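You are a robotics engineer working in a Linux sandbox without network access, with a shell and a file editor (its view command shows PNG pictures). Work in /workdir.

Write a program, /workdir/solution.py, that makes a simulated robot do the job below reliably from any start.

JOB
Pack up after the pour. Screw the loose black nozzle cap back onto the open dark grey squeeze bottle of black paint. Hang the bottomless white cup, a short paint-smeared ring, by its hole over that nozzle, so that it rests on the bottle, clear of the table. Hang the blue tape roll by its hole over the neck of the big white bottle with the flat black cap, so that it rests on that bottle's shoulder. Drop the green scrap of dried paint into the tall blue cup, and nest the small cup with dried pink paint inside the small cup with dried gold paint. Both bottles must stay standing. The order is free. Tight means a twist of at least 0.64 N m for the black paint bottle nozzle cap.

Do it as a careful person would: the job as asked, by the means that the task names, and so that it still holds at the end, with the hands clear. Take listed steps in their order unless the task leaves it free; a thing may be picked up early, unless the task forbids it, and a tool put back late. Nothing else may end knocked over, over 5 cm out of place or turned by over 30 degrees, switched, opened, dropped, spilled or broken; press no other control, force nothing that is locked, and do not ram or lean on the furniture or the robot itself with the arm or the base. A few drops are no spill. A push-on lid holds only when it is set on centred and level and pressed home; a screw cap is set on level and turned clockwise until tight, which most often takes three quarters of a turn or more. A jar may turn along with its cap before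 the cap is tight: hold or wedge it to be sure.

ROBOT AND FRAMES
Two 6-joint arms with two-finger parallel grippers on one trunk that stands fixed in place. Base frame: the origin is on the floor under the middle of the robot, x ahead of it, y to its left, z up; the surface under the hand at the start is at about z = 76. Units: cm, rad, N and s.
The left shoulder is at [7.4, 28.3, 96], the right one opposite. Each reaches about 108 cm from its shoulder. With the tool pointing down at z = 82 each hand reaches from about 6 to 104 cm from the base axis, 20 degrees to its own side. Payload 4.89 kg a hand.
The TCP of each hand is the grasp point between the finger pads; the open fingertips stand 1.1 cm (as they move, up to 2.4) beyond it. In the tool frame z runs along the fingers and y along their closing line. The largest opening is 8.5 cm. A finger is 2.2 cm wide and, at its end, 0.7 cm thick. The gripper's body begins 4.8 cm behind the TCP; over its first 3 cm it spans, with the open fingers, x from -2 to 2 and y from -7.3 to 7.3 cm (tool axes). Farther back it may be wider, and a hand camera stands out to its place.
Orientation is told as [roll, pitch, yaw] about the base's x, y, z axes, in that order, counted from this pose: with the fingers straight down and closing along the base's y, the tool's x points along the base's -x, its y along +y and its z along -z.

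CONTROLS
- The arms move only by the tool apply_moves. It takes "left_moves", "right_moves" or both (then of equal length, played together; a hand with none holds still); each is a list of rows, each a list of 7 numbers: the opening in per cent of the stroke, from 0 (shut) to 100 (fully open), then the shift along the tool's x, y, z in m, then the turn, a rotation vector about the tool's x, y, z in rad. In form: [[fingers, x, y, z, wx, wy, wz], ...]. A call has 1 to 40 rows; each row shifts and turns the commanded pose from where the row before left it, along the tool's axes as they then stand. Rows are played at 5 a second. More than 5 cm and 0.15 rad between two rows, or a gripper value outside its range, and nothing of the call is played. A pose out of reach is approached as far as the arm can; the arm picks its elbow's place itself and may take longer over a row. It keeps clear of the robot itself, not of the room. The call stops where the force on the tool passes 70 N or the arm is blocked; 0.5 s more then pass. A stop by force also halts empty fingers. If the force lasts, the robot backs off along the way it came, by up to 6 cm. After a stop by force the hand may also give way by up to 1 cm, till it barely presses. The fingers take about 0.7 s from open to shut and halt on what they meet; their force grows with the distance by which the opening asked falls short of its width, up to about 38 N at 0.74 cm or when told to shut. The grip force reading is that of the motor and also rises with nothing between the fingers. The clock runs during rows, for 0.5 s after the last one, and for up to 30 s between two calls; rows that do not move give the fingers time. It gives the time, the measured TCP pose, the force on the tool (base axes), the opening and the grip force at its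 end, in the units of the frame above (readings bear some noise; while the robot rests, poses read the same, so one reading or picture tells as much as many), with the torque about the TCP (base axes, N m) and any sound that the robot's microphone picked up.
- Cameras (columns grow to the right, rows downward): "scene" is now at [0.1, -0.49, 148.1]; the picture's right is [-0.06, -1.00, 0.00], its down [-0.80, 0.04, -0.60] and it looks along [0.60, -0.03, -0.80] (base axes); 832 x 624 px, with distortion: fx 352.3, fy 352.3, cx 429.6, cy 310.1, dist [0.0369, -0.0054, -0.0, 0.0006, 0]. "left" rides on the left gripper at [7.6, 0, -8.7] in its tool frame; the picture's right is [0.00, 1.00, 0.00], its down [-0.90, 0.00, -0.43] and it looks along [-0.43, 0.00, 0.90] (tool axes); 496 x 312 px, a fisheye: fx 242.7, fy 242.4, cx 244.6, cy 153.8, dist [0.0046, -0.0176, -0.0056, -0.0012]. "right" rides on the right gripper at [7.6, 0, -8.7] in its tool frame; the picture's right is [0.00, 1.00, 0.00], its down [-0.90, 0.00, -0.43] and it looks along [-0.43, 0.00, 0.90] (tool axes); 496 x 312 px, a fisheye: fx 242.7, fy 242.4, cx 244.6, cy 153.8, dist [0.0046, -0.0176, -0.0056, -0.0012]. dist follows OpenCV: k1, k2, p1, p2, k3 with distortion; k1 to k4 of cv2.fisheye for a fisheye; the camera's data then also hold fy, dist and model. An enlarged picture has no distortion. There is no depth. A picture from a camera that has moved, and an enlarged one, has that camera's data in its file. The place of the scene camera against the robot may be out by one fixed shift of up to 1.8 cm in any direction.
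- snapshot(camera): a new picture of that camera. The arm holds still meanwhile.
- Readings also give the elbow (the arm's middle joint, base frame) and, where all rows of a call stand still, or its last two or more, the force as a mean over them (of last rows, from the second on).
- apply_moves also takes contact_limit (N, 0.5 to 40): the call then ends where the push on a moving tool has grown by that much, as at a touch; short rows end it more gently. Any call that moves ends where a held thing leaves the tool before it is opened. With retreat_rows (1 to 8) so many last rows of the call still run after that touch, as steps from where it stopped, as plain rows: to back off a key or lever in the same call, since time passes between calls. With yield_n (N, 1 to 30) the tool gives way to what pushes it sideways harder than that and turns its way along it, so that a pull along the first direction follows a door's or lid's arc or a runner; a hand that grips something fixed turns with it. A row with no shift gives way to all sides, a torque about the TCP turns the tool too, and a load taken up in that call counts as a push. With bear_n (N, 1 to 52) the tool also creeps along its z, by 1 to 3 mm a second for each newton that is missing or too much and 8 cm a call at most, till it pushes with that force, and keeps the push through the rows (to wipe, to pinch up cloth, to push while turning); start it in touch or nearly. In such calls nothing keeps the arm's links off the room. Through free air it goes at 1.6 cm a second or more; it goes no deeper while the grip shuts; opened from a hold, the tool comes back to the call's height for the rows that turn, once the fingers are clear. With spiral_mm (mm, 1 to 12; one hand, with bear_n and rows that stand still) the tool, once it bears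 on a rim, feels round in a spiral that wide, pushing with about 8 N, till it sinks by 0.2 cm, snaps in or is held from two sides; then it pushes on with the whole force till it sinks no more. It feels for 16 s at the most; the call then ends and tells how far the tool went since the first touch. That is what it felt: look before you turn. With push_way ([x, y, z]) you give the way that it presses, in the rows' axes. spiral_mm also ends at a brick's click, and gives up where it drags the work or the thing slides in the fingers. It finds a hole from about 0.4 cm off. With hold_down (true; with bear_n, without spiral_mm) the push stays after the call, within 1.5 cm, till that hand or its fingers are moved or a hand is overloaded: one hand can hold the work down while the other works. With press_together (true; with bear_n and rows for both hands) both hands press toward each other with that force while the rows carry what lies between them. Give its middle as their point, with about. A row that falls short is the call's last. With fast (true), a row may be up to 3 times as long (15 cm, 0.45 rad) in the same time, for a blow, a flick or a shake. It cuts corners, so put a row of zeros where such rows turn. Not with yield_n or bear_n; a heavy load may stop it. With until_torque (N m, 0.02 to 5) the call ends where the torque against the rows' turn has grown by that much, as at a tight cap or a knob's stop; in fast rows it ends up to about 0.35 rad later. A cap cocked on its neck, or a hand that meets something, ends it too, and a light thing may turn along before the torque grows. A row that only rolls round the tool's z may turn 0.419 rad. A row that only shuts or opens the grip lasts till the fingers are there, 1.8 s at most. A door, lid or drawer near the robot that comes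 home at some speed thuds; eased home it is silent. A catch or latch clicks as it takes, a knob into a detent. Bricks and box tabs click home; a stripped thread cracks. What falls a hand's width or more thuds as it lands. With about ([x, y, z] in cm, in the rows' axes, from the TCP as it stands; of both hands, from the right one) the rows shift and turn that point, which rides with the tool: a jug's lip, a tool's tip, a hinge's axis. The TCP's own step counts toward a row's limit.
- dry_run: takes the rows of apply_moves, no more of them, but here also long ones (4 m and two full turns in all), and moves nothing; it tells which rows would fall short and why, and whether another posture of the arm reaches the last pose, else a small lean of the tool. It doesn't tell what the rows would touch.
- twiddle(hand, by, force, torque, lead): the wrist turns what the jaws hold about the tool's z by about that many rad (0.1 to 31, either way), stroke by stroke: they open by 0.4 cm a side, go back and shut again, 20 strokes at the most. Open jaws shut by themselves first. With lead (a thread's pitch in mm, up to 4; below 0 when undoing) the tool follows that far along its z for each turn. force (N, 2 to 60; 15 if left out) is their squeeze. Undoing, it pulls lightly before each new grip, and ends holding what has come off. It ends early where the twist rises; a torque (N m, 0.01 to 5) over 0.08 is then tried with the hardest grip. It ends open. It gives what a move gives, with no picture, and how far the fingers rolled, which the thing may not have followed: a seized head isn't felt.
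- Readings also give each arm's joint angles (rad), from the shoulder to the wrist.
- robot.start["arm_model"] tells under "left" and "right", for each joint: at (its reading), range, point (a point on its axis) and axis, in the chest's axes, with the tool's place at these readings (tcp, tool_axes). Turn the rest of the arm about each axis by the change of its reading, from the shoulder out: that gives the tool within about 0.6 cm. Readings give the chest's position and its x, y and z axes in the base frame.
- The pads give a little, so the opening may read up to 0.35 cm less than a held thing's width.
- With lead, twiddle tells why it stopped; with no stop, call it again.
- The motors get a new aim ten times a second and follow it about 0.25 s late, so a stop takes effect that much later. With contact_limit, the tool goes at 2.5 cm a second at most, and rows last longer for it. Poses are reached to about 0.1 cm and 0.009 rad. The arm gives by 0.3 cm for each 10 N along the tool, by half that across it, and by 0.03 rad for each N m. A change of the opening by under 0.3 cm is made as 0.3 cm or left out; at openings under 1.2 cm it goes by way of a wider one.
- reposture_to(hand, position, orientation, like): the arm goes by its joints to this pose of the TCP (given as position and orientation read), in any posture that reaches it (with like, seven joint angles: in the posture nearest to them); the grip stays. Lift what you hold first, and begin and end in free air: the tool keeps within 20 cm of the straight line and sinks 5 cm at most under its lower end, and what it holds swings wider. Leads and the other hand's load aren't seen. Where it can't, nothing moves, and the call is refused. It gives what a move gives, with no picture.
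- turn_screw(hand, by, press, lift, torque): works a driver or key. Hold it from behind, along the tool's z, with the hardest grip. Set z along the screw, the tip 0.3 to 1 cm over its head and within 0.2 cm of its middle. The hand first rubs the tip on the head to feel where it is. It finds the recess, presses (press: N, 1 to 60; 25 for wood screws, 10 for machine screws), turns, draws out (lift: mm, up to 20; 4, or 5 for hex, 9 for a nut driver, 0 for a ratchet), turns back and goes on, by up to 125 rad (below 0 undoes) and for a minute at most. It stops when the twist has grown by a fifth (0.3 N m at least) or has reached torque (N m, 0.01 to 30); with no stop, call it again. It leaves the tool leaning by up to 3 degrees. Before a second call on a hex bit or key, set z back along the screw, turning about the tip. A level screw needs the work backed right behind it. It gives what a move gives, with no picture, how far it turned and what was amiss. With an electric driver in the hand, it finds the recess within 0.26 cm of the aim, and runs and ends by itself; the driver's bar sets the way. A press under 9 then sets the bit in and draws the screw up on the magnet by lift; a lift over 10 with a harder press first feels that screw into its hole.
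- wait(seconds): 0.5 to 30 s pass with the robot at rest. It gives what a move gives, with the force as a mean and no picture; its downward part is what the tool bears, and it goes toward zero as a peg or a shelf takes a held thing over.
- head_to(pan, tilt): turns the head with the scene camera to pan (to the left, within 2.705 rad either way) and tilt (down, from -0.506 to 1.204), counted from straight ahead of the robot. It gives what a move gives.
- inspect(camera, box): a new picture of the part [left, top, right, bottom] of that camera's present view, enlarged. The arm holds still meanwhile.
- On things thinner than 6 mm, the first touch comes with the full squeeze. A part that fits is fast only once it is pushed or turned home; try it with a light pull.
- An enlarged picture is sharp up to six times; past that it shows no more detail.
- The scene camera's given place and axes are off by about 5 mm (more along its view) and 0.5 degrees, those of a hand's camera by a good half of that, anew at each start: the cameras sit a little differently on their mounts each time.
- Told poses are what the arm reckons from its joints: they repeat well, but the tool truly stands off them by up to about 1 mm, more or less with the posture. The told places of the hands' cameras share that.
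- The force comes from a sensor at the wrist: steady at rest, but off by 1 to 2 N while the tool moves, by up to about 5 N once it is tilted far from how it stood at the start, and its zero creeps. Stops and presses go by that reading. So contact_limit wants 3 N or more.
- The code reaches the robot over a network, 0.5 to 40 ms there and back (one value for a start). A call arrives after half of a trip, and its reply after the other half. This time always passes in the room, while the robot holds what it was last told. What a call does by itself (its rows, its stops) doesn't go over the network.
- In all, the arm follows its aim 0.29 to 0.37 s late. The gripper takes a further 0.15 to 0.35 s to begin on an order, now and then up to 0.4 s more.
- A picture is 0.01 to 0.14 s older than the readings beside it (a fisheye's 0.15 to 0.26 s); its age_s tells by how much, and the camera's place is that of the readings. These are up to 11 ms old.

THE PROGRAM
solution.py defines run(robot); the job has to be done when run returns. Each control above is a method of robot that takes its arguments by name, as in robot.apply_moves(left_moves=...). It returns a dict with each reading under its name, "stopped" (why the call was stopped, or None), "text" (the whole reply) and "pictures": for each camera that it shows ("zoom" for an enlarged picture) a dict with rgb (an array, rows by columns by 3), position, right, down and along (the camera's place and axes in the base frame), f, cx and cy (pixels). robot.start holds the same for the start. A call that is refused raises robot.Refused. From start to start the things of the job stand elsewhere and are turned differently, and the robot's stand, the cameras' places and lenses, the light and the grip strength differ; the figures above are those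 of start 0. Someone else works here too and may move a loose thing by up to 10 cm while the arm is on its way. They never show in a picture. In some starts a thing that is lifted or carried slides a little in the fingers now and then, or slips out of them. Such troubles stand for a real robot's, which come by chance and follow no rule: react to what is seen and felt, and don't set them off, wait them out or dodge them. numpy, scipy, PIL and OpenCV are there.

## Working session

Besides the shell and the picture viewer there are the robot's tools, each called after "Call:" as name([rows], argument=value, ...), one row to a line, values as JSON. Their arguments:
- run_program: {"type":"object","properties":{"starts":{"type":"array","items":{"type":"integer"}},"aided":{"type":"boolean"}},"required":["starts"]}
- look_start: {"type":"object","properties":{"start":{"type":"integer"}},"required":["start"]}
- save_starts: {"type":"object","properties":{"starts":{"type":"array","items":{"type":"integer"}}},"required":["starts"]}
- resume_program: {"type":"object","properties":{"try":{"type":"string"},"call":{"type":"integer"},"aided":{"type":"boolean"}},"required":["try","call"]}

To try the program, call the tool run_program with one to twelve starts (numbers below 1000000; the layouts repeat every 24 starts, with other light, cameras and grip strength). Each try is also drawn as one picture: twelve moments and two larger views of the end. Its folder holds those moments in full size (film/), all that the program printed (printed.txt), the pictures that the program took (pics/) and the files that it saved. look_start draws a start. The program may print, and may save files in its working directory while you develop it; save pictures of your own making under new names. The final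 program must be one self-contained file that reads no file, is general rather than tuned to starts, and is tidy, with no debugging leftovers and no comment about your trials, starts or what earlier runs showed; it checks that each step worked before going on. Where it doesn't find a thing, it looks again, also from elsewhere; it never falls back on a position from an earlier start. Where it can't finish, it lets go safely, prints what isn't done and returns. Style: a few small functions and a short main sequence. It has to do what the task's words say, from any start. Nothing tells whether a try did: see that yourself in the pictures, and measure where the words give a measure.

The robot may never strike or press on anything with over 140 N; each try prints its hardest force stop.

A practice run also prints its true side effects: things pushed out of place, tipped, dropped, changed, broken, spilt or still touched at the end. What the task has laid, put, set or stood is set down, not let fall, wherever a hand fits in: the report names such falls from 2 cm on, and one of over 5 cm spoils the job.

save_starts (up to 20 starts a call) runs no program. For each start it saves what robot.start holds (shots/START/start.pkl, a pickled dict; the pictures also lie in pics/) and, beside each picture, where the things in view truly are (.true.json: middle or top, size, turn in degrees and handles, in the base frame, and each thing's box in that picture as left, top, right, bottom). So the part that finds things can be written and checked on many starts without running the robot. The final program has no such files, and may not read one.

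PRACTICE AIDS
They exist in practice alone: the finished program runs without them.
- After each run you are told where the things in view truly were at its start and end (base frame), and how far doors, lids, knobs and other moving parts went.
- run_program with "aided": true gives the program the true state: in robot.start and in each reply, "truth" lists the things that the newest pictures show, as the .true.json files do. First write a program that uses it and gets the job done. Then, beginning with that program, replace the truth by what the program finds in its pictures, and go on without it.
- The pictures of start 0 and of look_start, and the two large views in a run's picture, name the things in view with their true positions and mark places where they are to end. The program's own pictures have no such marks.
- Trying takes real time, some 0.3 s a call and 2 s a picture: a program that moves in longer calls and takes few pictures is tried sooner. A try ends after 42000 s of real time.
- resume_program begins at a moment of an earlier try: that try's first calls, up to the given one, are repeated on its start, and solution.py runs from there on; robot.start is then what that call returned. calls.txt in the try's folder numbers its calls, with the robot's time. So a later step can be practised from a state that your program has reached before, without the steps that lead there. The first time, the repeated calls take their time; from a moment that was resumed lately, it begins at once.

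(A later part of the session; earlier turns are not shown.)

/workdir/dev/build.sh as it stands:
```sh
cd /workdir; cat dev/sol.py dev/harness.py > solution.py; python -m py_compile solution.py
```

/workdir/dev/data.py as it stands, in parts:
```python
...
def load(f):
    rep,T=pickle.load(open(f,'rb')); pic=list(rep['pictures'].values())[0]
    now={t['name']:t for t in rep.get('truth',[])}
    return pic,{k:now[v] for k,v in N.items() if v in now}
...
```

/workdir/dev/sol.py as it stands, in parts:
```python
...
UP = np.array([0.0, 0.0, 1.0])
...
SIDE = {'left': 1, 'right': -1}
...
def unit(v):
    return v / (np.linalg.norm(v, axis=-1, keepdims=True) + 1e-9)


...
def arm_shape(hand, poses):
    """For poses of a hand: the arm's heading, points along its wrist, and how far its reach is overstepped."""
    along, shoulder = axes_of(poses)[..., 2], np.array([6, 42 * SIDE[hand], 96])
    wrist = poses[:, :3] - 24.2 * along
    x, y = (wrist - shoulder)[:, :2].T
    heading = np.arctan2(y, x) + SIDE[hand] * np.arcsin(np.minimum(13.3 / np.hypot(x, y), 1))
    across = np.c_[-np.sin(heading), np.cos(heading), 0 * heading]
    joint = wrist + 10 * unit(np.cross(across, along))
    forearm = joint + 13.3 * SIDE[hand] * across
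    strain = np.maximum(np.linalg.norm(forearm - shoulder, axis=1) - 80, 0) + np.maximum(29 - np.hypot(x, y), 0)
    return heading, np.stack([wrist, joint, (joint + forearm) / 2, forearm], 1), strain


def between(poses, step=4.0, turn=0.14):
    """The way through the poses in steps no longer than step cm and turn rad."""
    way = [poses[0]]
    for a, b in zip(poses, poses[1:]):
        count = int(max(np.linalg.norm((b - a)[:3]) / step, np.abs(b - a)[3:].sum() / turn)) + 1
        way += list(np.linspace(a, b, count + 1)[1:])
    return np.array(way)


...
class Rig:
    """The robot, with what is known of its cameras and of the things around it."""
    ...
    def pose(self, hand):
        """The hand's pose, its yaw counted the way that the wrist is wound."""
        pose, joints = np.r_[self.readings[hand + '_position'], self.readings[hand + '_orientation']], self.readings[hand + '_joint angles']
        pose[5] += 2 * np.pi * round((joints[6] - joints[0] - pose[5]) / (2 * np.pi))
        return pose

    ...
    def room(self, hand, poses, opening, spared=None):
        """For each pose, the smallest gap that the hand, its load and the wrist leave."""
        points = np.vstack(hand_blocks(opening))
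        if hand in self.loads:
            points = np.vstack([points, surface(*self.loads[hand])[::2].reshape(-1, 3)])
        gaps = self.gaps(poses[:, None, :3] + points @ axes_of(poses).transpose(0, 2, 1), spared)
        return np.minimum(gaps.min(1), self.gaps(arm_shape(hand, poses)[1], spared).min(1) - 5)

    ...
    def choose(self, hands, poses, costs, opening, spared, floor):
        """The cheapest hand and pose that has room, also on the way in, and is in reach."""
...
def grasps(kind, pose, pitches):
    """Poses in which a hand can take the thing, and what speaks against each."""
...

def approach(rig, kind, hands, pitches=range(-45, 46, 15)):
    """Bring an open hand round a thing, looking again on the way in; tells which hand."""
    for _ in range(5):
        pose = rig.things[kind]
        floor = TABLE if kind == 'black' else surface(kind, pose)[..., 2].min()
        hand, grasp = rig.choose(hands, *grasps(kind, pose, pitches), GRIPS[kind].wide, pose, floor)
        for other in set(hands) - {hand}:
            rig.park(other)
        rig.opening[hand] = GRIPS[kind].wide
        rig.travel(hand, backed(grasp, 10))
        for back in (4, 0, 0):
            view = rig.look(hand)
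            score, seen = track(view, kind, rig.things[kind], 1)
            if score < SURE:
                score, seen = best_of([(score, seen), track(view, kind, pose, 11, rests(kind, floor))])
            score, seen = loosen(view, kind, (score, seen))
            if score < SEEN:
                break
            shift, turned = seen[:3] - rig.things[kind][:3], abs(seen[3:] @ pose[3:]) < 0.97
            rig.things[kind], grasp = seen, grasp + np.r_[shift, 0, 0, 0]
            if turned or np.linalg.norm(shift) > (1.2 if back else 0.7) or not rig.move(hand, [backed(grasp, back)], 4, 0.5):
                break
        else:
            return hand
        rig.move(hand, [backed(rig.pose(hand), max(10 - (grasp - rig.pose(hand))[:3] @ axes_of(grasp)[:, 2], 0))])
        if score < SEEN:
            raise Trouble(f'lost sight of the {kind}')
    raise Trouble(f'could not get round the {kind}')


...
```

Call:
run_program(starts=[0], aided=true)

```text
start 0: the program crashed; ended at 29 s after 15 calls; force stops 0; side effects: none; picture: runs/013_start0/film.png
truly, at the start (base frame, cm): black paint bottle middle [40.0, 10.0, 86.4], turned -90.0 degrees; bottomless plastic cup middle [85.0, 10.0, 86.8], turned -90.0 degrees; masking tape middle [35.0, -27.0, 77.2], turned -90.0 degrees; bottle of titanium white acrylic middle [42.0, -10.0, 88.4], turned -90.0 degrees; dried paint skin middle [28.9, 21.9, 76.6], turned 0.0 degrees; blue rinsing cup middle [42.0, 25.0, 81.5], turned -90.0 degrees; used cup with dried pink paint middle [29.0, 2.0, 79.0], turned -90.0 degrees; used cup with dried gold paint middle [29.0, -12.0, 79.0], turned -90.0 degrees; titanium white acrylic cap middle [42.0, -10.0, 100.3], turned -90.0 degrees; black paint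 bottle nozzle cap middle [39.0, 38.0, 78.3], turned -90.0 degrees
truly, at the end (base frame, cm): black paint bottle middle [40.0, 10.0, 86.4], turned -90.0 degrees; bottomless plastic cup middle [85.0, 10.0, 86.8], turned -90.0 degrees; masking tape middle [35.0, -27.0, 77.2], turned -90.0 degrees; bottle of titanium white acrylic middle [42.0, -10.0, 88.4], turned -90.0 degrees; dried paint skin middle [28.9, 21.9, 76.6], turned 0.0 degrees; blue rinsing cup middle [42.0, 25.0, 81.5], turned -90.0 degrees; used cup with dried pink paint middle [29.0, 2.0, 79.0], turned -90.0 degrees; used cup with dried gold paint middle [29.0, -12.0, 79.0], turned -90.0 degrees; titanium white acrylic cap middle [42.0, -10.0, 100.3], turned -90.0 degrees; black paint bottle nozzle cap middle [39.0, 38.0, 78.3], turned -90.0 degrees
Traceback (most recent call last):
  File "solution.py", line 869, in run
    try: _run0(robot)
         ~~~~~^^^^^^^
  File "solution.py", line 799, in run
    calibrate(rig)
    ~~~~~~~~~^^^^^
  File "solution.py", line 829, in g
    try: r = fn(*a, **k)
             ~~^^^^^^^^^
  File "solution.py", line 571, in calibrate
    rig.travel(hand, np.array([x - back, y, TABLE + 28, 0, 0, yaw]))
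    ~~~~~~~~~~^^^^^^^^^^^^^^^^^^^^^^^^^^^^^^^^^^^^^^^^^^^^^^^^^^^^^^
  File "solution.py", line 474, in travel
    self.move(hand, self.route(hand, goal))
    ~~~~~~~~~^^^^^^^^^^^^^^^^^^^^^^^^^^^^^^
  File "solution.py", line 425, in move
    raise Trouble(f'the {hand} hand fell short')
<run_path>.Trouble: the right hand fell short
```

```bash
cd /workdir; python - <<'E'
s=open('dev/sol.py').read()
s=s.replace("round((joints[6] - joints[0] - pose[5])","round((SIDE[hand] * (joints[6] - joints[0]) - pose[5])")
a=s.index("    forearm = joint + 13.3"); b=s.index("def between")
s=s[:a]+'''    end = joint + 13.3 * SIDE[hand] * across
    span, way = np.linalg.norm(end - shoulder, axis=1, keepdims=True), unit(end - shoulder)
    middle = (span + 270 / span) / 2
    elbow = shoulder + middle * way + np.sqrt(np.maximum(42.5 ** 2 - middle ** 2, 0)) * np.cross(way, across)
    strain = np.maximum(span[:, 0] - 80.5, 0) + np.maximum(29 - np.hypot(x, y), 0)
    return heading, np.stack([wrist, joint, (joint + end) / 2, *np.linspace(end, elbow, 9)], 1), strain


'''+s[b:]
s=s.replace("points along its wrist, and how","points along its wrist and forearm, and how").replace("its load and the wrist leave","its load and the arm leave").replace(".min(1) - 5)",".min(1) - 4.3)")
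s=s.replace("pitches=range(-45, 46, 15)","pitches=(-45, -37, -30, -22, -15, 0, 15, 30, 45)")
open('dev/sol.py','w').write(s)
E
cat > /tmp/t4.py <<'E'
import sys,json,glob; sys.path.insert(0,'dev')
from sol import *
import sol,kin
np.set_printoptions(precision=2,suppress=True,linewidth=200)
class Fake:
    start={}
for i in range(24):
    T={t['name']:t for t in json.load(open(glob.glob(f'shots/{i}/pics/*scene*.true.json')[0]))['things']}
    b=np.array(T['black paint bottle']['centre']); rig=Rig(Fake()); rig.wall=b[0]+12.3; rig.reaches=lambda *a:True; rig.route=lambda *a:[]
    rig.things={'black':np.r_[b,UP],'white':np.r_[b+[2,-20,2],UP]}
    out=[]
    for d in ((0,0),(5,0),(0,-8),(-8,0)):
        p=np.r_[b[0]+45+d[0],b[1]+d[1],86.78,UP]
        try:
            h,g=rig.choose(list(SIDE),*grasps('ring',p,(-45,-37,-30,-22,-15,0,15,30,45)),8.5,p,84.9)
            out.append(f"{h[0]} p{np.degrees(g[4]):.0f} y{np.degrees(g[5]):.0f} room {rig.room(h,g[None],8.5,p)[0]:.1f} st {arm_shape(h,g[None])[2][0]:.1f}")
        except Trouble: out.append('none')
    print(i,b[:2],' | '.join(out))
E
python /tmp/t4.py
```

```text
0 [40. 10.] l p0 y-15 room 11.1 st 0.0 | l p0 y-15 room 8.6 st 0.0 | l p0 y-15 room 10.2 st 0.0 | l p0 y-15 room 9.3 st 0.0
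1 [50. 15.] l p-15 y-30 room 7.2 st 0.0 | l p-22 y-30 room 5.2 st 0.0 | l p-15 y-30 room 6.7 st 0.0 | l p0 y-15 room 9.3 st 0.0
2 [45.  5.] l p-15 y-30 room 8.2 st 0.0 | l p-15 y-30 room 6.4 st 0.0 | r p-15 y30 room 8.0 st 0.0 | l p0 y-15 room 9.3 st 0.0
3 [40. 15.] l p0 y-15 room 11.6 st 0.0 | l p0 y-15 room 10.4 st 0.0 | l p0 y-15 room 10.8 st 0.0 | l p0 y-15 room 9.3 st 0.0
4 [50.  0.] l p-22 y-45 room 4.9 st 0.0 | r p-37 y30 room 1.1 st 0.0 | r p-15 y30 room 5.5 st 0.0 | l p-15 y-30 room 6.0 st 0.0
5 [40. 10.] l p0 y-15 room 11.1 st 0.0 | l p0 y-15 room 8.6 st 0.0 | l p0 y-15 room 10.2 st 0.0 | l p0 y-15 room 9.3 st 0.0
6 [40. 10.] l p0 y-15 room 11.1 st 0.0 | l p0 y-15 room 8.6 st 0.0 | l p0 y-15 room 10.2 st 0.0 | l p0 y-15 room 9.3 st 0.0
7 [50.  5.] l p-15 y-30 room 6.2 st 0.0 | l p-30 y-45 room 3.0 st 0.0 | r p-22 y30 room 5.5 st 0.0 | l p0 y-15 room 9.3 st 0.0
8 [50.  5.] l p-15 y-30 room 6.2 st 0.0 | l p-30 y-45 room 3.0 st 0.0 | r p-22 y30 room 5.5 st 0.0 | l p0 y-15 room 9.3 st 0.0
9 [50. 10.] l p-15 y-30 room 7.2 st 0.0 | l p-30 y-30 room 3.7 st 0.0 | l p-22 y-30 room 5.3 st 0.0 | l p0 y-15 room 9.3 st 0.0
10 [50.  5.] l p-15 y-30 room 6.2 st 0.0 | l p-30 y-45 room 3.0 st 0.0 | r p-22 y30 room 5.5 st 0.0 | l p0 y-15 room 9.3 st 0.0
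11 [50.  0.] l p-22 y-45 room 4.9 st 0.0 | r p-37 y30 room 1.1 st 0.0 | r p-15 y30 room 5.5 st 0.0 | l p-15 y-30 room 6.0 st 0.0
12 [50. 10.] l p-15 y-30 room 7.2 st 0.0 | l p-30 y-30 room 3.7 st 0.0 | l p-22 y-30 room 5.3 st 0.0 | l p0 y-15 room 9.3 st 0.0
13 [45.  0.] l p-15 y-30 room 7.5 st 0.0 | l p-22 y-45 room 5.2 st 0.0 | r p-15 y30 room 8.5 st 0.0 | l p0 y-15 room 9.3 st 0.0
14 [40. 10.] l p0 y-15 room 11.1 st 0.0 | l p0 y-15 room 8.6 st 0.0 | l p0 y-15 room 10.2 st 0.0 | l p0 y-15 room 9.3 st 0.0
15 [50. -5.] r p-15 y30 room 3.9 st 0.0 | r p-30 y30 room 1.8 st 0.0 | r p-15 y30 room 6.5 st 0.0 | r p0 y15 room 7.1 st 0.0
16 [50.  5.] l p-15 y-30 room 6.2 st 0.0 | l p-30 y-45 room 3.0 st 0.0 | r p-22 y30 room 5.5 st 0.0 | l p0 y-15 room 9.3 st 0.0
17 [45. 15.] l p0 y-15 room 10.1 st 0.0 | l p-15 y-30 room 7.9 st 0.0 | l p-15 y-30 room 8.5 st 0.0 | l p0 y-15 room 9.3 st 0.0
18 [50. 10.] l p-15 y-30 room 7.2 st 0.0 | l p-30 y-30 room 3.7 st 0.0 | l p-22 y-30 room 5.3 st 0.0 | l p0 y-15 room 9.3 st 0.0
19 [45. 10.] l p0 y-15 room 8.6 st 0.0 | l p-15 y-30 room 7.8 st 0.0 | l p-15 y-30 room 7.8 st 0.0 | l p0 y-15 room 9.3 st 0.0
20 [45.  0.] l p-15 y-30 room 7.5 st 0.0 | l p-22 y-45 room 5.2 st 0.0 | r p-15 y30 room 8.5 st 0.0 | l p0 y-15 room 9.3 st 0.0
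21 [45. 10.] l p0 y-15 room 8.6 st 0.0 | l p-15 y-30 room 7.8 st 0.0 | l p-15 y-30 room 7.8 st 0.0 | l p0 y-15 room 9.3 st 0.0
22 [45.  0.] l p-15 y-30 room 7.5 st 0.0 | l p-22 y-45 room 5.2 st 0.0 | r p-15 y30 room 8.5 st 0.0 | l p0 y-15 room 9.3 st 0.0
23 [55. 15.] l p-22 y-30 room 4.8 st 0.0 | l p-30 y-15 room 1.4 st 0.7 | l p-30 y-45 room 3.0 st 0.0 | l p0 y-15 room 8.3 st 0.2
```

```bash
cd /workdir && cat dev/build.sh && cat -n dev/sol.py | sed -n 1,420p
```

```text
cd /workdir; cat dev/sol.py dev/harness.py > solution.py; python -m py_compile solution.py
     1	"""Packs up after the pour: caps the black bottle, bins the scrap, nests the cups, hangs the tape and the ring.
     2	
     3	Lengths are in cm. A thing's pose is its middle and its axis; a hand's pose is its place and roll, pitch, yaw.
     4	"""
     5	from collections import namedtuple
     6	from functools import lru_cache
     7	
     8	import cv2
     9	import numpy as np
    10	from scipy.optimize import least_squares
    11	from scipy.spatial.transform import Rotation
    12	
    13	TABLE = 76.0
    14	CANVAS, BOX_TOP = TABLE + 8.9, TABLE + 22.2
    15	UP = np.array([0.0, 0.0, 1.0])
    16	LIFT = np.array([0.0, 0.0, 1.0, 0.0, 0.0, 0.0])
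    17	DOWN = np.diag([-1.0, 1.0, -1.0])
    18	SIDE = {'left': 1, 'right': -1}
    19	SEEN, SURE = 0.27, 0.42
    20	RNG = np.random.default_rng(0)
    21	
    22	# Outline of each thing about its axis: radius, height, and the colour of the face that follows.
    23	SHAPES = {
    24	    'black': [(0, 0, 'slate'), (3.4, 0, 'slate'), (3.72, 0.5, 'slate'), (3.72, 16.5, 'slate'), (2.35, 18.75, 'slate'),
    25	              (2.52, 18.95, 'slate'), (2.25, 19.1, 'slate'), (2.25, 20.8, 'slate'), (2.05, 20.8, 'black'),
    26	              (2.05, 15, 'black'), (0, 15, '')],
    27	    'white': [(0, 0, 'white'), (4.02, 0, 'white'), (4.02, 20.4, 'white'), (3.5, 21.45, 'white'), (1.65, 23.1, 'dark'),
    28	              (1.68, 25, 'dark'), (0, 25, '')],
    29	    'blue': [(0, 0, 'sky'), (3.05, 0, 'sky'), (4.4, 11, 'sky'), (3, 0.3, 'sky'), (0, 0.3, '')],
    30	    'tape': [(3.78, 0, 'core'), (4.12, 0, 'blue'), (5.57, 0, 'blue'), (5.57, 2.45, 'blue'), (4.12, 2.45, 'core'),
    31	             (3.78, 2.45, 'core'), (3.78, 0, '')],
    32	    'pink': [(0, 0, 'grey'), (2.15, 0, 'grey'), (3.08, 5.9, 'pink'), (2.1, 0.2, 'pink'), (0, 0.2, '')],
    33	    'gold': [(0, 0, 'grey'), (2.1, 0, 'grey'), (2.97, 5.95, 'gold'), (2.05, 0.2, 'gold'), (0, 0.2, '')],
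    34	    'cap': [(0, 1.2, 'dark'), (2.35, 1.2, 'black'), (2.35, 0, 'dark'), (2.58, 0, 'black'), (2.52, 1.35, 'dark'),
    35	            (0.72, 1.45, 'black'), (0.25, 4.4, 'black'), (0, 4.4, '')],
    36	    'ring': [(3.35, 0, 'lilac'), (3.25, 0.3, 'lilac'), (2.77, 3.75, 'lilac'), (3.2, 0.3, 'lilac'), (3.35, 0, '')],
    37	    'scrap': [(0, 0, 'green'), (0.65, 0, 'green'), (0.65, 5, 'green'), (0, 5, '')],
    38	}
    39	# Tilts, in degrees, at which a thing comes to rest after a fall.
    40	FALLEN = {'cap': (127,), 'ring': (80, 180), 'pink': (81, 180)}
    41	# Middle and spread of each colour in log(red/green), log(blue/green) and log brightness.
    42	COLOURS = {
    43	    'slate': ((-0.05, 0.16, -0.65), (0.09, 0.09, 0.35)), 'dark': ((0, 0.06, -0.9), (0.09, 0.1, 0.4)),
    44	    'black': ((0, 0.06, -1.1), (0.1, 0.14, 0.5)), 'white': ((0.02, 0, -0.1), (0.08, 0.08, 0.4)),
    45	    'lilac': ((0.02, 0.09, -0.05), (0.08, 0.08, 0.45)), 'core': ((0.1, -0.16, -0.4), (0.1, 0.12, 0.5)),
    46	    'blue': ((-0.3, 0.46, -0.45), (0.12, 0.13, 0.6)), 'sky': ((-0.39, 0.39, -0.45), (0.14, 0.13, 0.5)),
    47	    'grey': ((0.1, -0.05, -0.3), (0.25, 0.25, 0.5)), 'pink': ((0.85, 0.55, -0.7), (0.3, 0.22, 0.7)),
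    48	    'gold': ((0.34, -0.85, -0.8), (0.12, 0.35, 0.6)), 'green': ((-0.33, -0.55, -0.5), (0.11, 0.18, 0.6)),
    49	    'cardboard': ((0.22, -0.3, -0.3), (0.06, 0.08, 0.5)),
    50	}
    51	# Openings round, on and asked of a thing; where the pads hold it: along its axis, short of the tips, to the side.
    52	Grip = namedtuple('Grip', 'wide width tight along depth aside')
    53	GRIPS = {
    54	    'cap': Grip(7.2, 5.1, 0, -1.3, 0.7, 0), 'scrap': Grip(6.6, 4.2, 3.9, 0, 0.6, 0),
    55	    'pink': Grip(8.5, 5.95, 5.6, 2.7, 0.6, 0), 'tape': Grip(4.5, 1.95, 0, 0.6, 0.65, 4.7),
    56	    'ring': Grip(8.5, 5.75, 5.6, 0.85, 1.95, 0), 'black': Grip(8.5, 7.1, 6.4, 1.8, 0.8, 0),
    57	}
    58	# What a thing goes on or into, the height of its middle there, the play in that height, the opening
    59	# that lets it go, and how far the hand moves on to see past it.
    60	Goal = namedtuple('Goal', 'base height play release ahead')
    61	GOALS = {
    62	    'cap': Goal('black', 22, 0.45, 6.5, 3), 'scrap': Goal('blue', 10.5, 2, 5.4, 4),
    63	    'pink': Goal('gold', 5, 0.8, 7.5, 3), 'tape': Goal('white', 21.9, 1.2, 2.6, 0),
    64	    'ring': Goal('cap', 20, 1.2, 8.5, 3),
    65	}
    66	
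    67	
    68	class Trouble(Exception):
    69	    """A step did not go as it should."""
    70	
    71	
    72	# ---------------------------------------------------------------- shapes
    73	
    74	def unit(v):
    75	    return v / (np.linalg.norm(v, axis=-1, keepdims=True) + 1e-9)
    76	
    77	
    78	def outline(kind):
    79	    """Radii and heights of a thing's outline, counted from its middle."""
    80	    r, z = np.array([point[:2] for point in SHAPES[kind]], float).T
    81	    return r, z - z.max() / 2
    82	
    83	
    84	def surface(kind, pose):
    85	    """Points on a thing, by turn about its axis and by corner of its outline."""
    86	    r, z = outline(kind)
    87	    side, turn = unit(np.cross(pose[3:], [0.6, 0.8, 0.3])), np.linspace(0, 2 * np.pi, 17)[:, None, None]
    88	    return pose[:3] + z[:, None] * pose[3:] + r[:, None] * (np.cos(turn) * side + np.sin(turn) * np.cross(pose[3:], side))
    89	
    90	
    91	def leaning(tilts):
    92	    """Axes with these tilts, in degrees, toward all sides."""
    93	    return np.array([(np.sin(t) * np.cos(a), np.sin(t) * np.sin(a), np.cos(t)) for t in np.radians(tilts)
    94	                     for a in np.linspace(0, 2 * np.pi, max(1, round(18 * np.sin(t))), endpoint=False)])
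    95	
    96	
    97	def rests(kind, level, fallen=True):
    98	    """Poses in which a thing can rest at the origin of a surface at this level."""
    99	    axes = [(1, 0, 0)] if kind == 'scrap' else leaning((0,) + FALLEN.get(kind, ()) * fallen)
   100	    return np.array([(0, 0, level - surface(kind, np.r_[0, 0, 0, a])[..., 2].min(), *a) for a in axes])
   101	
   102	
   103	def cast(kind, eye, targets):
   104	    """Where the rays from eye to targets first meet a thing: the share of the way, and the face."""
   105	    r, z = outline(kind)
   106	    z = z + 1e-4 * np.arange(len(z))
   107	    slope, ray = np.diff(r) / np.diff(z), (targets - eye)[:, :, None]
   108	    base, rise = r[:-1] + slope * (eye[2] - z[:-1]), slope * ray[:, 2]
   109	    a, b = ray[:, 0] ** 2 + ray[:, 1] ** 2 - rise ** 2, eye[0] * ray[:, 0] - base * rise
   110	    with np.errstate(invalid='ignore', divide='ignore'):
   111	        t = (-b - np.sign(np.diff(z)) * np.sqrt(b * b - a * (eye[0] ** 2 - base ** 2))) / a
   112	        share = (eye[2] + t * ray[:, 2] - z[:-1]) / np.diff(z)
   113	        t = np.where((share >= 0) & (share <= 1) & (t > 0), t, np.inf)
   114	    return t.min(1), t.argmin(1)
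   115	
   116	
   117	def visible_edges(kind, eye):
   118	    """Points, with their tangents, on the rims, colour borders and flanks of a thing that the eye sees."""
   119	    r, z = outline(kind)
   120	    dr, dz, gap, edges = np.diff(r), np.diff(z), np.hypot(r.max(), z.max()) / 10, []
   121	    colours = [point[2] for point in SHAPES[kind][:-1]]
   122	    for i in range(len(dr)):
   123	        turn = np.linspace(0, 2 * np.pi, int(2 * np.pi * r[i] / min(gap, 0.4)), endpoint=False)
   124	        facing = [dz[j] * (eye[0] * np.cos(turn) - r[i]) > dr[j] * (eye[2] - z[i]) for j in (i - 1, i)]
   125	        for a in turn[(facing[0] != facing[1]) | (colours[i - 1] != colours[i])]:
   126	            edges.append((r[i] * np.cos(a), r[i] * np.sin(a), z[i], -np.sin(a), np.cos(a), 0))
   127	        cos = (r[i] + dr[i] / dz[i] * (eye[2] - z[i])) / eye[0] if dz[i] > 0 else 1
   128	        for sin in (np.sqrt(1 - cos ** 2), -np.sqrt(1 - cos ** 2)) if abs(cos) < 1 else ():
   129	            start, way = np.array([r[i] * cos, r[i] * sin, z[i]]), np.array([dr[i] * cos, dr[i] * sin, dz[i]])
   130	            count = round(np.linalg.norm(np.cross(way, unit(eye))) / gap)
   131	            edges += [(*(start + way * (k + 0.5) / count), *unit(way)) for k in range(count)]
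   132	    edges = np.array(edges)
   133	    return edges[cast(kind, eye, edges[:, :3])[0] > 1 - 0.03 / np.linalg.norm(eye)]
   134	
   135	
   136	@lru_cache(maxsize=None)
   137	def template(kind, elevation, distance):
   138	    """What an eye in a thing's xz plane sees: points on edges, along them and on faces, and the faces' colours."""
   139	    r, z = outline(kind)
   140	    sin, cos = np.sin(elevation), np.cos(elevation)
   141	    eye = max(distance, 1.2 * np.hypot(r.max(), z.max())) * np.array([cos, 0, sin])
   142	    edges, across = visible_edges(kind, eye), np.linspace(-1, 1, 10)
   143	    grid = np.stack(np.meshgrid(across * r.max(), across * (abs(r.max() * sin) + z.max() * cos)), -1).reshape(-1, 2)
   144	    grid = grid @ [[0, 1, 0], [-sin, 0, cos]]
   145	    share, face = cast(kind, eye, grid)
   146	    hit = np.isfinite(share)
   147	    points = np.vstack([edges[:, :3], edges[:, :3] + 0.1 * edges[:, 3:], eye + share[hit, None] * (grid[hit] - eye)])
   148	    return points.astype(np.float32), len(edges), np.float32([COLOURS[SHAPES[kind][i][2]] for i in face[hit]])
   149	
   150	
   151	# ---------------------------------------------------------------- seeing
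   152	
   153	class View:
   154	    """One picture with its camera."""
   155	
   156	    def __init__(self, picture, error):
   157	        self.picture, self.maps = picture, {}
   158	        self.correct(error)
   159	        self.log = np.log(picture['rgb'].astype(np.float32) + 15)
   160	        red, green, blue = cv2.split(self.log)
   161	        light = (red + green + blue) / 3
   162	        self.colour = cv2.merge([red - green, blue - green, light - float(np.percentile(light, 78))])
   163	        rows, columns = np.indices(light.shape)
   164	        rim = picture['f'] if picture.get('model') == 'fisheye' else np.inf
   165	        self.free = np.float32(np.hypot(columns - picture['cx'], rows - picture['cy']) < rim)
   166	
   167	    def correct(self, error):
   168	        """Take a shift and a turn of the camera, both in its own axes, into account."""
   169	        axes = np.array([self.picture[name] for name in ('right', 'down', 'along')], float).T
   170	        self.place = np.float32(self.picture['position'] + axes @ error[:3])
   171	        self.axes = np.float32(axes @ Rotation.from_rotvec(error[3:]).as_matrix())
   172	
   173	    def project(self, points):
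   174	        lens = self.picture
   175	        x, y, z = np.moveaxis((np.float32(points) - self.place) @ self.axes, -1, 0)
   176	        k, off = [float(value) for value in lens['dist']], np.hypot(x, y) + 1e-6
   177	        if lens.get('model') == 'fisheye':
   178	            angle = np.arctan2(off, z)
   179	            a = np.minimum(angle, 1.3) ** 2
   180	            scale = angle * (1 + a * (k[0] + a * (k[1] + a * (k[2] + a * k[3])))) / off
   181	        else:
   182	            angle = off / np.maximum(z, 1e-3)
   183	            a = np.minimum(angle, 1.7) ** 2
   184	            scale = angle * (1 + a * (k[0] + a * k[1])) / off
   185	        return np.float32(lens['f'] * scale * x + lens['cx']), np.float32(lens['fy'] * scale * y + lens['cy'])
   186	
   187	    def hide(self, corners):
   188	        """Leave out the part of the picture that a convex body covers."""
   189	        pixels = np.clip(np.stack(self.project(corners.reshape(-1, 3)), -1), -5000, 5000)
   190	        cv2.fillConvexPoly(self.free, cv2.convexHull(np.int32(pixels.round())), 0)
   191	
   192	    def hide_thing(self, kind, pose):
   193	        points = surface(kind, pose)
   194	        for i in range(len(points) - 1):
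   195	            self.hide(points[i:i + 2])
   196	
   197	    def edges(self, blur):
   198	        """Each pixel's edge strength against its surround, as a vector at twice the edge's angle."""
   199	        if blur not in self.maps:
   200	            smooth = cv2.GaussianBlur(self.log, None, blur)
   201	            gx, gy = cv2.Sobel(smooth, -1, 1, 0), cv2.Sobel(smooth, -1, 0, 1)
   202	            xx, xy, yy = (gx * gx).sum(2), (gx * gy).sum(2), (gy * gy).sum(2)
   203	            size = np.sqrt(xx + yy) + 1e-6
   204	            norm = size * (cv2.dilate(size, np.ones((4 * blur + 1,) * 2)) + 0.5 / blur)
   205	            self.maps[blur] = cv2.merge([(yy - xx) / norm, -2 * xy / norm])
   206	        return self.maps[blur]
   207	
   208	    def match(self, points, count, colours, edges):
   209	        """How well rows of template points lie on edges and on faces of the right colour."""
   210	        u, v = self.project(points)
   211	        free = cv2.remap(self.free, u, v, cv2.INTER_NEAREST)
   212	        du, dv = u[:, count:2 * count] - u[:, :count], v[:, count:2 * count] - v[:, :count]
   213	        field = cv2.remap(edges, u[:, :count], v[:, :count], cv2.INTER_LINEAR)
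   214	        edge = (field[..., 0] * (du * du - dv * dv) + field[..., 1] * 2 * du * dv) / (du * du + dv * dv + 1e-9)
   215	        edge = (edge * free[:, :count]).sum(1) / (0.75 * free[:, :count] + 0.25).sum(1)
   216	        miss = cv2.remap(self.colour, u[:, 2 * count:], v[:, 2 * count:], cv2.INTER_NEAREST) - colours[:, 0]
   217	        miss, free = np.minimum(((miss / colours[:, 1]) ** 2).sum(2), 8), free[:, 2 * count:]
   218	        return edge * np.exp(-np.maximum(((miss * free).sum(1) + 8) / (free.sum(1) + 1) - 2.5, 0) / 2)
   219	
   220	    def score(self, kind, poses, slack):
   221	        """How well a thing in each of the poses, which are good to slack cm, matches the picture."""
   222	        middle, axis = poses[:, :3], poses[:, 3:]
   223	        way, distance = unit(self.place - middle), np.linalg.norm(self.place - middle, axis=1) + 1
   224	        side = unit(np.cross(axis, way + 1e-6))
   225	        frames = np.float32(np.stack([np.cross(side, axis), side, axis], 1))
   226	        keys = np.round(np.arcsin(np.clip((way * axis).sum(1), -1, 1)) * 15.2) + 1j * np.round(np.log(distance) * 5)
   227	        blur = 2 ** int(np.clip(np.round(np.log2(0.4 * slack * self.picture['f'] / distance.min())), 0, 3))
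   228	        scores = np.zeros(len(poses))
   229	        for key in np.unique(keys):
   230	            points, count, colours = template(kind, key.real / 15.4, np.exp(key.imag / 5) - 1)
   231	            rows = np.flatnonzero(keys == key)
   232	            scores[rows] = self.match(middle[rows, None] + points @ frames[rows], count, colours, self.edges(blur))
   233	        return scores
   234	
   235	    def refine(self, kind, pose, spread):
   236	        """Best score and pose near the given pose; the rows of spread are the shifts and turns allowed."""
   237	        twist = np.zeros(6)
   238	        for _ in range(30):
   239	            slack = np.linalg.norm(spread * [1, 1, 1, 3, 3, 3])
   240	            twists = twist + np.r_[[np.zeros(6)], RNG.standard_normal((80, len(spread))) @ spread]
   241	            poses = np.c_[pose[:3] + twists[:, :3], Rotation.from_rotvec(twists[:, 3:]).apply(pose[3:])]
   242	            scores = self.score(kind, poses, slack)
   243	            best = np.argsort(-scores)[:12]
   244	            twist, spread = twists[best].mean(0), (twists[best] - twist) / np.sqrt(12)
   245	            if slack < 0.04:
   246	                break
   247	        return scores[best[0]], poses[best[0]]
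   248	
   249	    def plan(self, colour, low, high, level):
   250	        """Where a level plane shows this colour, and the places of that map's cells."""
   251	        x, y = np.meshgrid(*[np.arange(a, b, 0.125) for a, b in zip(low, high)], indexing='ij')
   252	        u, v = self.project(np.dstack([x, y, np.full_like(x, level)]))
   253	        miss = (cv2.remap(self.colour, u, v, cv2.INTER_LINEAR) - COLOURS[colour][0]) / COLOURS[colour][1]
   254	        return ((miss * miss).sum(2) < 6) & (cv2.remap(self.free, u, v, cv2.INTER_NEAREST) > 0), np.dstack([x, y])
   255	
   256	
   257	def best_of(matches):
   258	    return max(matches, key=lambda match: match[0], default=(0, None))
   259	
   260	
   261	def search_scrap(view, low, high, level):
   262	    """Score and pose of the green patch that is most like the scrap in size."""
   263	    green, places = view.plan('green', np.subtract(low, 3), np.add(high, 3), level)
   264	    count, labels = cv2.connectedComponents(cv2.morphologyEx(np.uint8(green), cv2.MORPH_CLOSE, np.ones((5, 5))))
   265	    matches = []
   266	    for label in range(1, count):
   267	        points = places[labels == label]
   268	        axes = np.linalg.svd(points - points.mean(0), full_matrices=False)[2]
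   269	        if len(axes) == 2:
   270	            spans = points @ axes.T
   271	            miss = np.log(len(points) / 64 / 8.5) ** 2 + 4 * np.log((np.ptp(spans[:, 0]) + 0.1) / 5) ** 2
   272	            matches.append((0.6 * np.exp(-miss / 2), np.r_[(spans.min(0) + spans.max(0)) / 2 @ axes, level, axes[0], 0]))
   273	    return best_of(matches)
   274	
   275	
   276	def search(view, kind, low, high, poses):
   277	    """Best score and pose of a thing, given its poses at the origin, between two corners of the floor plan."""
   278	    if kind == 'scrap':
   279	        return search_scrap(view, low, high, poses[0, 2])
   280	    step = outline(kind)[0].max() / 3
   281	    x, y = np.meshgrid(*[np.arange(a, b + step, step) for a, b in zip(low, high)])
   282	    poses = (np.c_[x.ravel(), y.ravel(), np.zeros((x.size, 4))][:, None] + poses).reshape(-1, 6)
   283	    scores = np.concatenate([view.score(kind, part, step) for part in np.array_split(poses, len(poses) // 4000 + 1)])
   284	    poses = np.repeat(poses[np.argsort(-scores)[:150]], 10, 0)
   285	    poses[:, :2] += RNG.uniform(-step / 2, step / 2, (len(poses), 2))
   286	    scores, matches = view.score(kind, poses, step / 3), []
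   287	    while len(matches) < 4 and scores.max() > max(0.6 * best_of(matches)[0], 0.03):
   288	        pose = poses[scores.argmax()]
   289	        matches.append(view.refine(kind, pose, np.diag([step / 3, step / 3, 0, 0, 0, 0.15])))
   290	        scores[np.linalg.norm((poses - pose) * [1, 1, 1, 3, 3, 3], axis=1) < 2] = 0
   291	    return best_of(matches)
   292	
   293	
   294	def track(view, kind, pose, radius, others=()):
   295	    """Score and pose of a thing near its last pose: lying as it did, or in one of the other poses."""
   296	    poses = np.array([pose * [0, 0, 1, 1, 1, 1], *others])
   297	    return search(view, kind, pose[:2] - radius, pose[:2] + radius, poses)
   298	
   299	
   300	def loosen(view, kind, match):
   301	    """The match, or a clearly better one for which the thing tilts, rises or sinks."""
   302	    if kind == 'scrap' or match[1] is None:
   303	        return match
   304	    loose = best_of(view.refine(kind, match[1], np.diag([0.3, 0.3, 0.5, 0.12, 0.12, 0.12])) for _ in range(2))
   305	    return loose if loose[0] > match[0] + 0.06 else match
   306	
   307	
   308	def box_front(view):
   309	    """The x of the cardboard box's near wall."""
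   310	    cardboard, places = view.plan('cardboard', (25, -25), (95, 25), TABLE)
   311	    cardboard = cv2.morphologyEx(np.uint8(cardboard), cv2.MORPH_CLOSE, np.ones((17, 1)))
   312	    cardboard = cv2.morphologyEx(cardboard, cv2.MORPH_OPEN, np.ones((49, 17)))
   313	    if cardboard.any(0).mean() < 0.3:
   314	        raise Trouble('the cardboard box is not in sight')
   315	    return np.percentile(places[cardboard.argmax(0), 0, 0][cardboard.any(0)], 20) - 0.7
   316	
   317	
   318	# ---------------------------------------------------------------- moving
   319	
   320	def axes_of(poses):
   321	    return Rotation.from_euler('xyz', poses[..., 3:]).as_matrix() @ DOWN
   322	
   323	
   324	def tips(width):
   325	    """How far the fingertips stand beyond the TCP at this opening."""
   326	    return np.sqrt(32.5 - (width / 2 - 0.6) ** 2) - 3.28
   327	
   328	
   329	def hand_blocks(width):
   330	    """Points that fill the blocks of a hand, in its own axes; the six blocks of the fingers come first."""
   331	    y, z = width / 2, tips(width)
   332	    finger = np.array([((-1.1, y, z - 3.75), (1.1, y + 1.4, z)), ((-1.4, y - 0.3, z - 5.5), (1.4, y + 3.3, z - 3.75)),
   333	                       ((-2, 0, -7.8), (2, max(y + 3.1, 6), -4.8))])
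   334	    body = [((-3.75, -3.75, -20), (3.75, 3.75, -7.8)), ((-5.5, -2.5, -11.5), (9.7, 2.5, -8))]
   335	    return [np.stack(np.meshgrid(*[np.linspace(a, b, int(abs(b - a) / 3.5) + 2) for a, b in block.T]), -1).reshape(-1, 3)
   336	            for block in np.vstack([finger, finger * [1, -1, 1], body])]
   337	
   338	
   339	def arm_shape(hand, poses):
   340	    """For poses of a hand: the arm's heading, points along its wrist and forearm, and how far its reach is overstepped."""
   341	    along, shoulder = axes_of(poses)[..., 2], np.array([6, 42 * SIDE[hand], 96])
   342	    wrist = poses[:, :3] - 24.2 * along
   343	    x, y = (wrist - shoulder)[:, :2].T
   344	    heading = np.arctan2(y, x) + SIDE[hand] * np.arcsin(np.minimum(13.3 / np.hypot(x, y), 1))
   345	    across = np.c_[-np.sin(heading), np.cos(heading), 0 * heading]
   346	    joint = wrist + 10 * unit(np.cross(across, along))
   347	    end = joint + 13.3 * SIDE[hand] * across
   348	    span, way = np.linalg.norm(end - shoulder, axis=1, keepdims=True), unit(end - shoulder)
   349	    middle = (span + 270 / span) / 2
   350	    elbow = shoulder + middle * way + np.sqrt(np.maximum(42.5 ** 2 - middle ** 2, 0)) * np.cross(way, across)
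   351	    strain = np.maximum(span[:, 0] - 80.5, 0) + np.maximum(29 - np.hypot(x, y), 0)
   352	    return heading, np.stack([wrist, joint, (joint + end) / 2, *np.linspace(end, elbow, 9)], 1), strain
   353	
   354	
   355	def between(poses, step=4.0, turn=0.14):
   356	    """The way through the poses in steps no longer than step cm and turn rad."""
   357	    way = [poses[0]]
   358	    for a, b in zip(poses, poses[1:]):
   359	        count = int(max(np.linalg.norm((b - a)[:3]) / step, np.abs(b - a)[3:].sum() / turn)) + 1
   360	        way += list(np.linspace(a, b, count + 1)[1:])
   361	    return np.array(way)
   362	
   363	
   364	def backed(poses, distance):
   365	    """Poses of a hand, drawn back along its fingers."""
   366	    return poses - distance * np.concatenate([axes_of(poses)[..., 2], 0 * poses[..., 3:]], -1)
   367	
   368	
   369	def to_world(hand_pose, pose):
   370	    axes = axes_of(hand_pose)
   371	    return np.r_[hand_pose[:3] + axes @ pose[:3], axes @ pose[3:]]
   372	
   373	
   374	def to_hand(hand_pose, pose):
   375	    axes = axes_of(hand_pose)
   376	    return np.r_[(pose[:3] - hand_pose[:3]) @ axes, pose[3:] @ axes]
   377	
   378	
   379	class Rig:
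   380	    """The robot, with what is known of its cameras and of the things around it."""
   381	
   382	    def __init__(self, robot):
   383	        self.robot, self.readings = robot, dict(robot.start)
   384	        self.errors = {camera: np.zeros(6) for camera in ('scene', *SIDE)}
   385	        self.opening = dict.fromkeys(SIDE, 8.5)
   386	        self.things, self.loads, self.wall = {}, {}, np.inf
   387	
   388	    def call(self, name, **arguments):
   389	        try:
   390	            reply = getattr(self.robot, name)(**arguments)
   391	        except self.robot.Refused as refusal:
   392	            raise Trouble(f'{name} was refused: {refusal}') from refusal
   393	        self.readings.update(reply)
   394	        return reply
   395	
   396	    def pose(self, hand):
   397	        """The hand's pose, its yaw counted the way that the wrist is wound."""
   398	        pose, joints = np.r_[self.readings[hand + '_position'], self.readings[hand + '_orientation']], self.readings[hand + '_joint angles']
   399	        pose[5] += 2 * np.pi * round((SIDE[hand] * (joints[6] - joints[0]) - pose[5]) / (2 * np.pi))
   400	        return pose
   401	
   402	    def width(self, hand):
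   403	        return self.readings[hand + '_gripper_width']
   404	
   405	    def look(self, camera):
   406	        view = View(self.call('snapshot', camera=camera)['pictures'][camera], self.errors[camera])
   407	        if camera in SIDE:
   408	            for block in hand_blocks(self.width(camera))[:6]:
   409	                view.hide(self.pose(camera)[:3] + block @ axes_of(self.pose(camera)).T)
   410	        return view
   411	
   412	    def rows(self, hand, way):
   413	        axes = axes_of(way)
   414	        shifts = np.einsum('nij,ni->nj', axes[:-1], np.diff(way[:, :3], axis=0)) / 100
   415	        turns = Rotation.from_matrix(axes[:-1].transpose(0, 2, 1) @ axes[1:]).as_rotvec()
   416	        return np.c_[np.full(len(turns), self.opening[hand] / 8.5 * 100), shifts, turns].tolist()
   417	
   418	    def move(self, hand, poses, touch=None, step=4.0):
   419	        """Go through the poses; tells whether the hand got there without a touch of that many N."""
   420	        rows = self.rows(hand, between([self.pose(hand), *poses], step))
```

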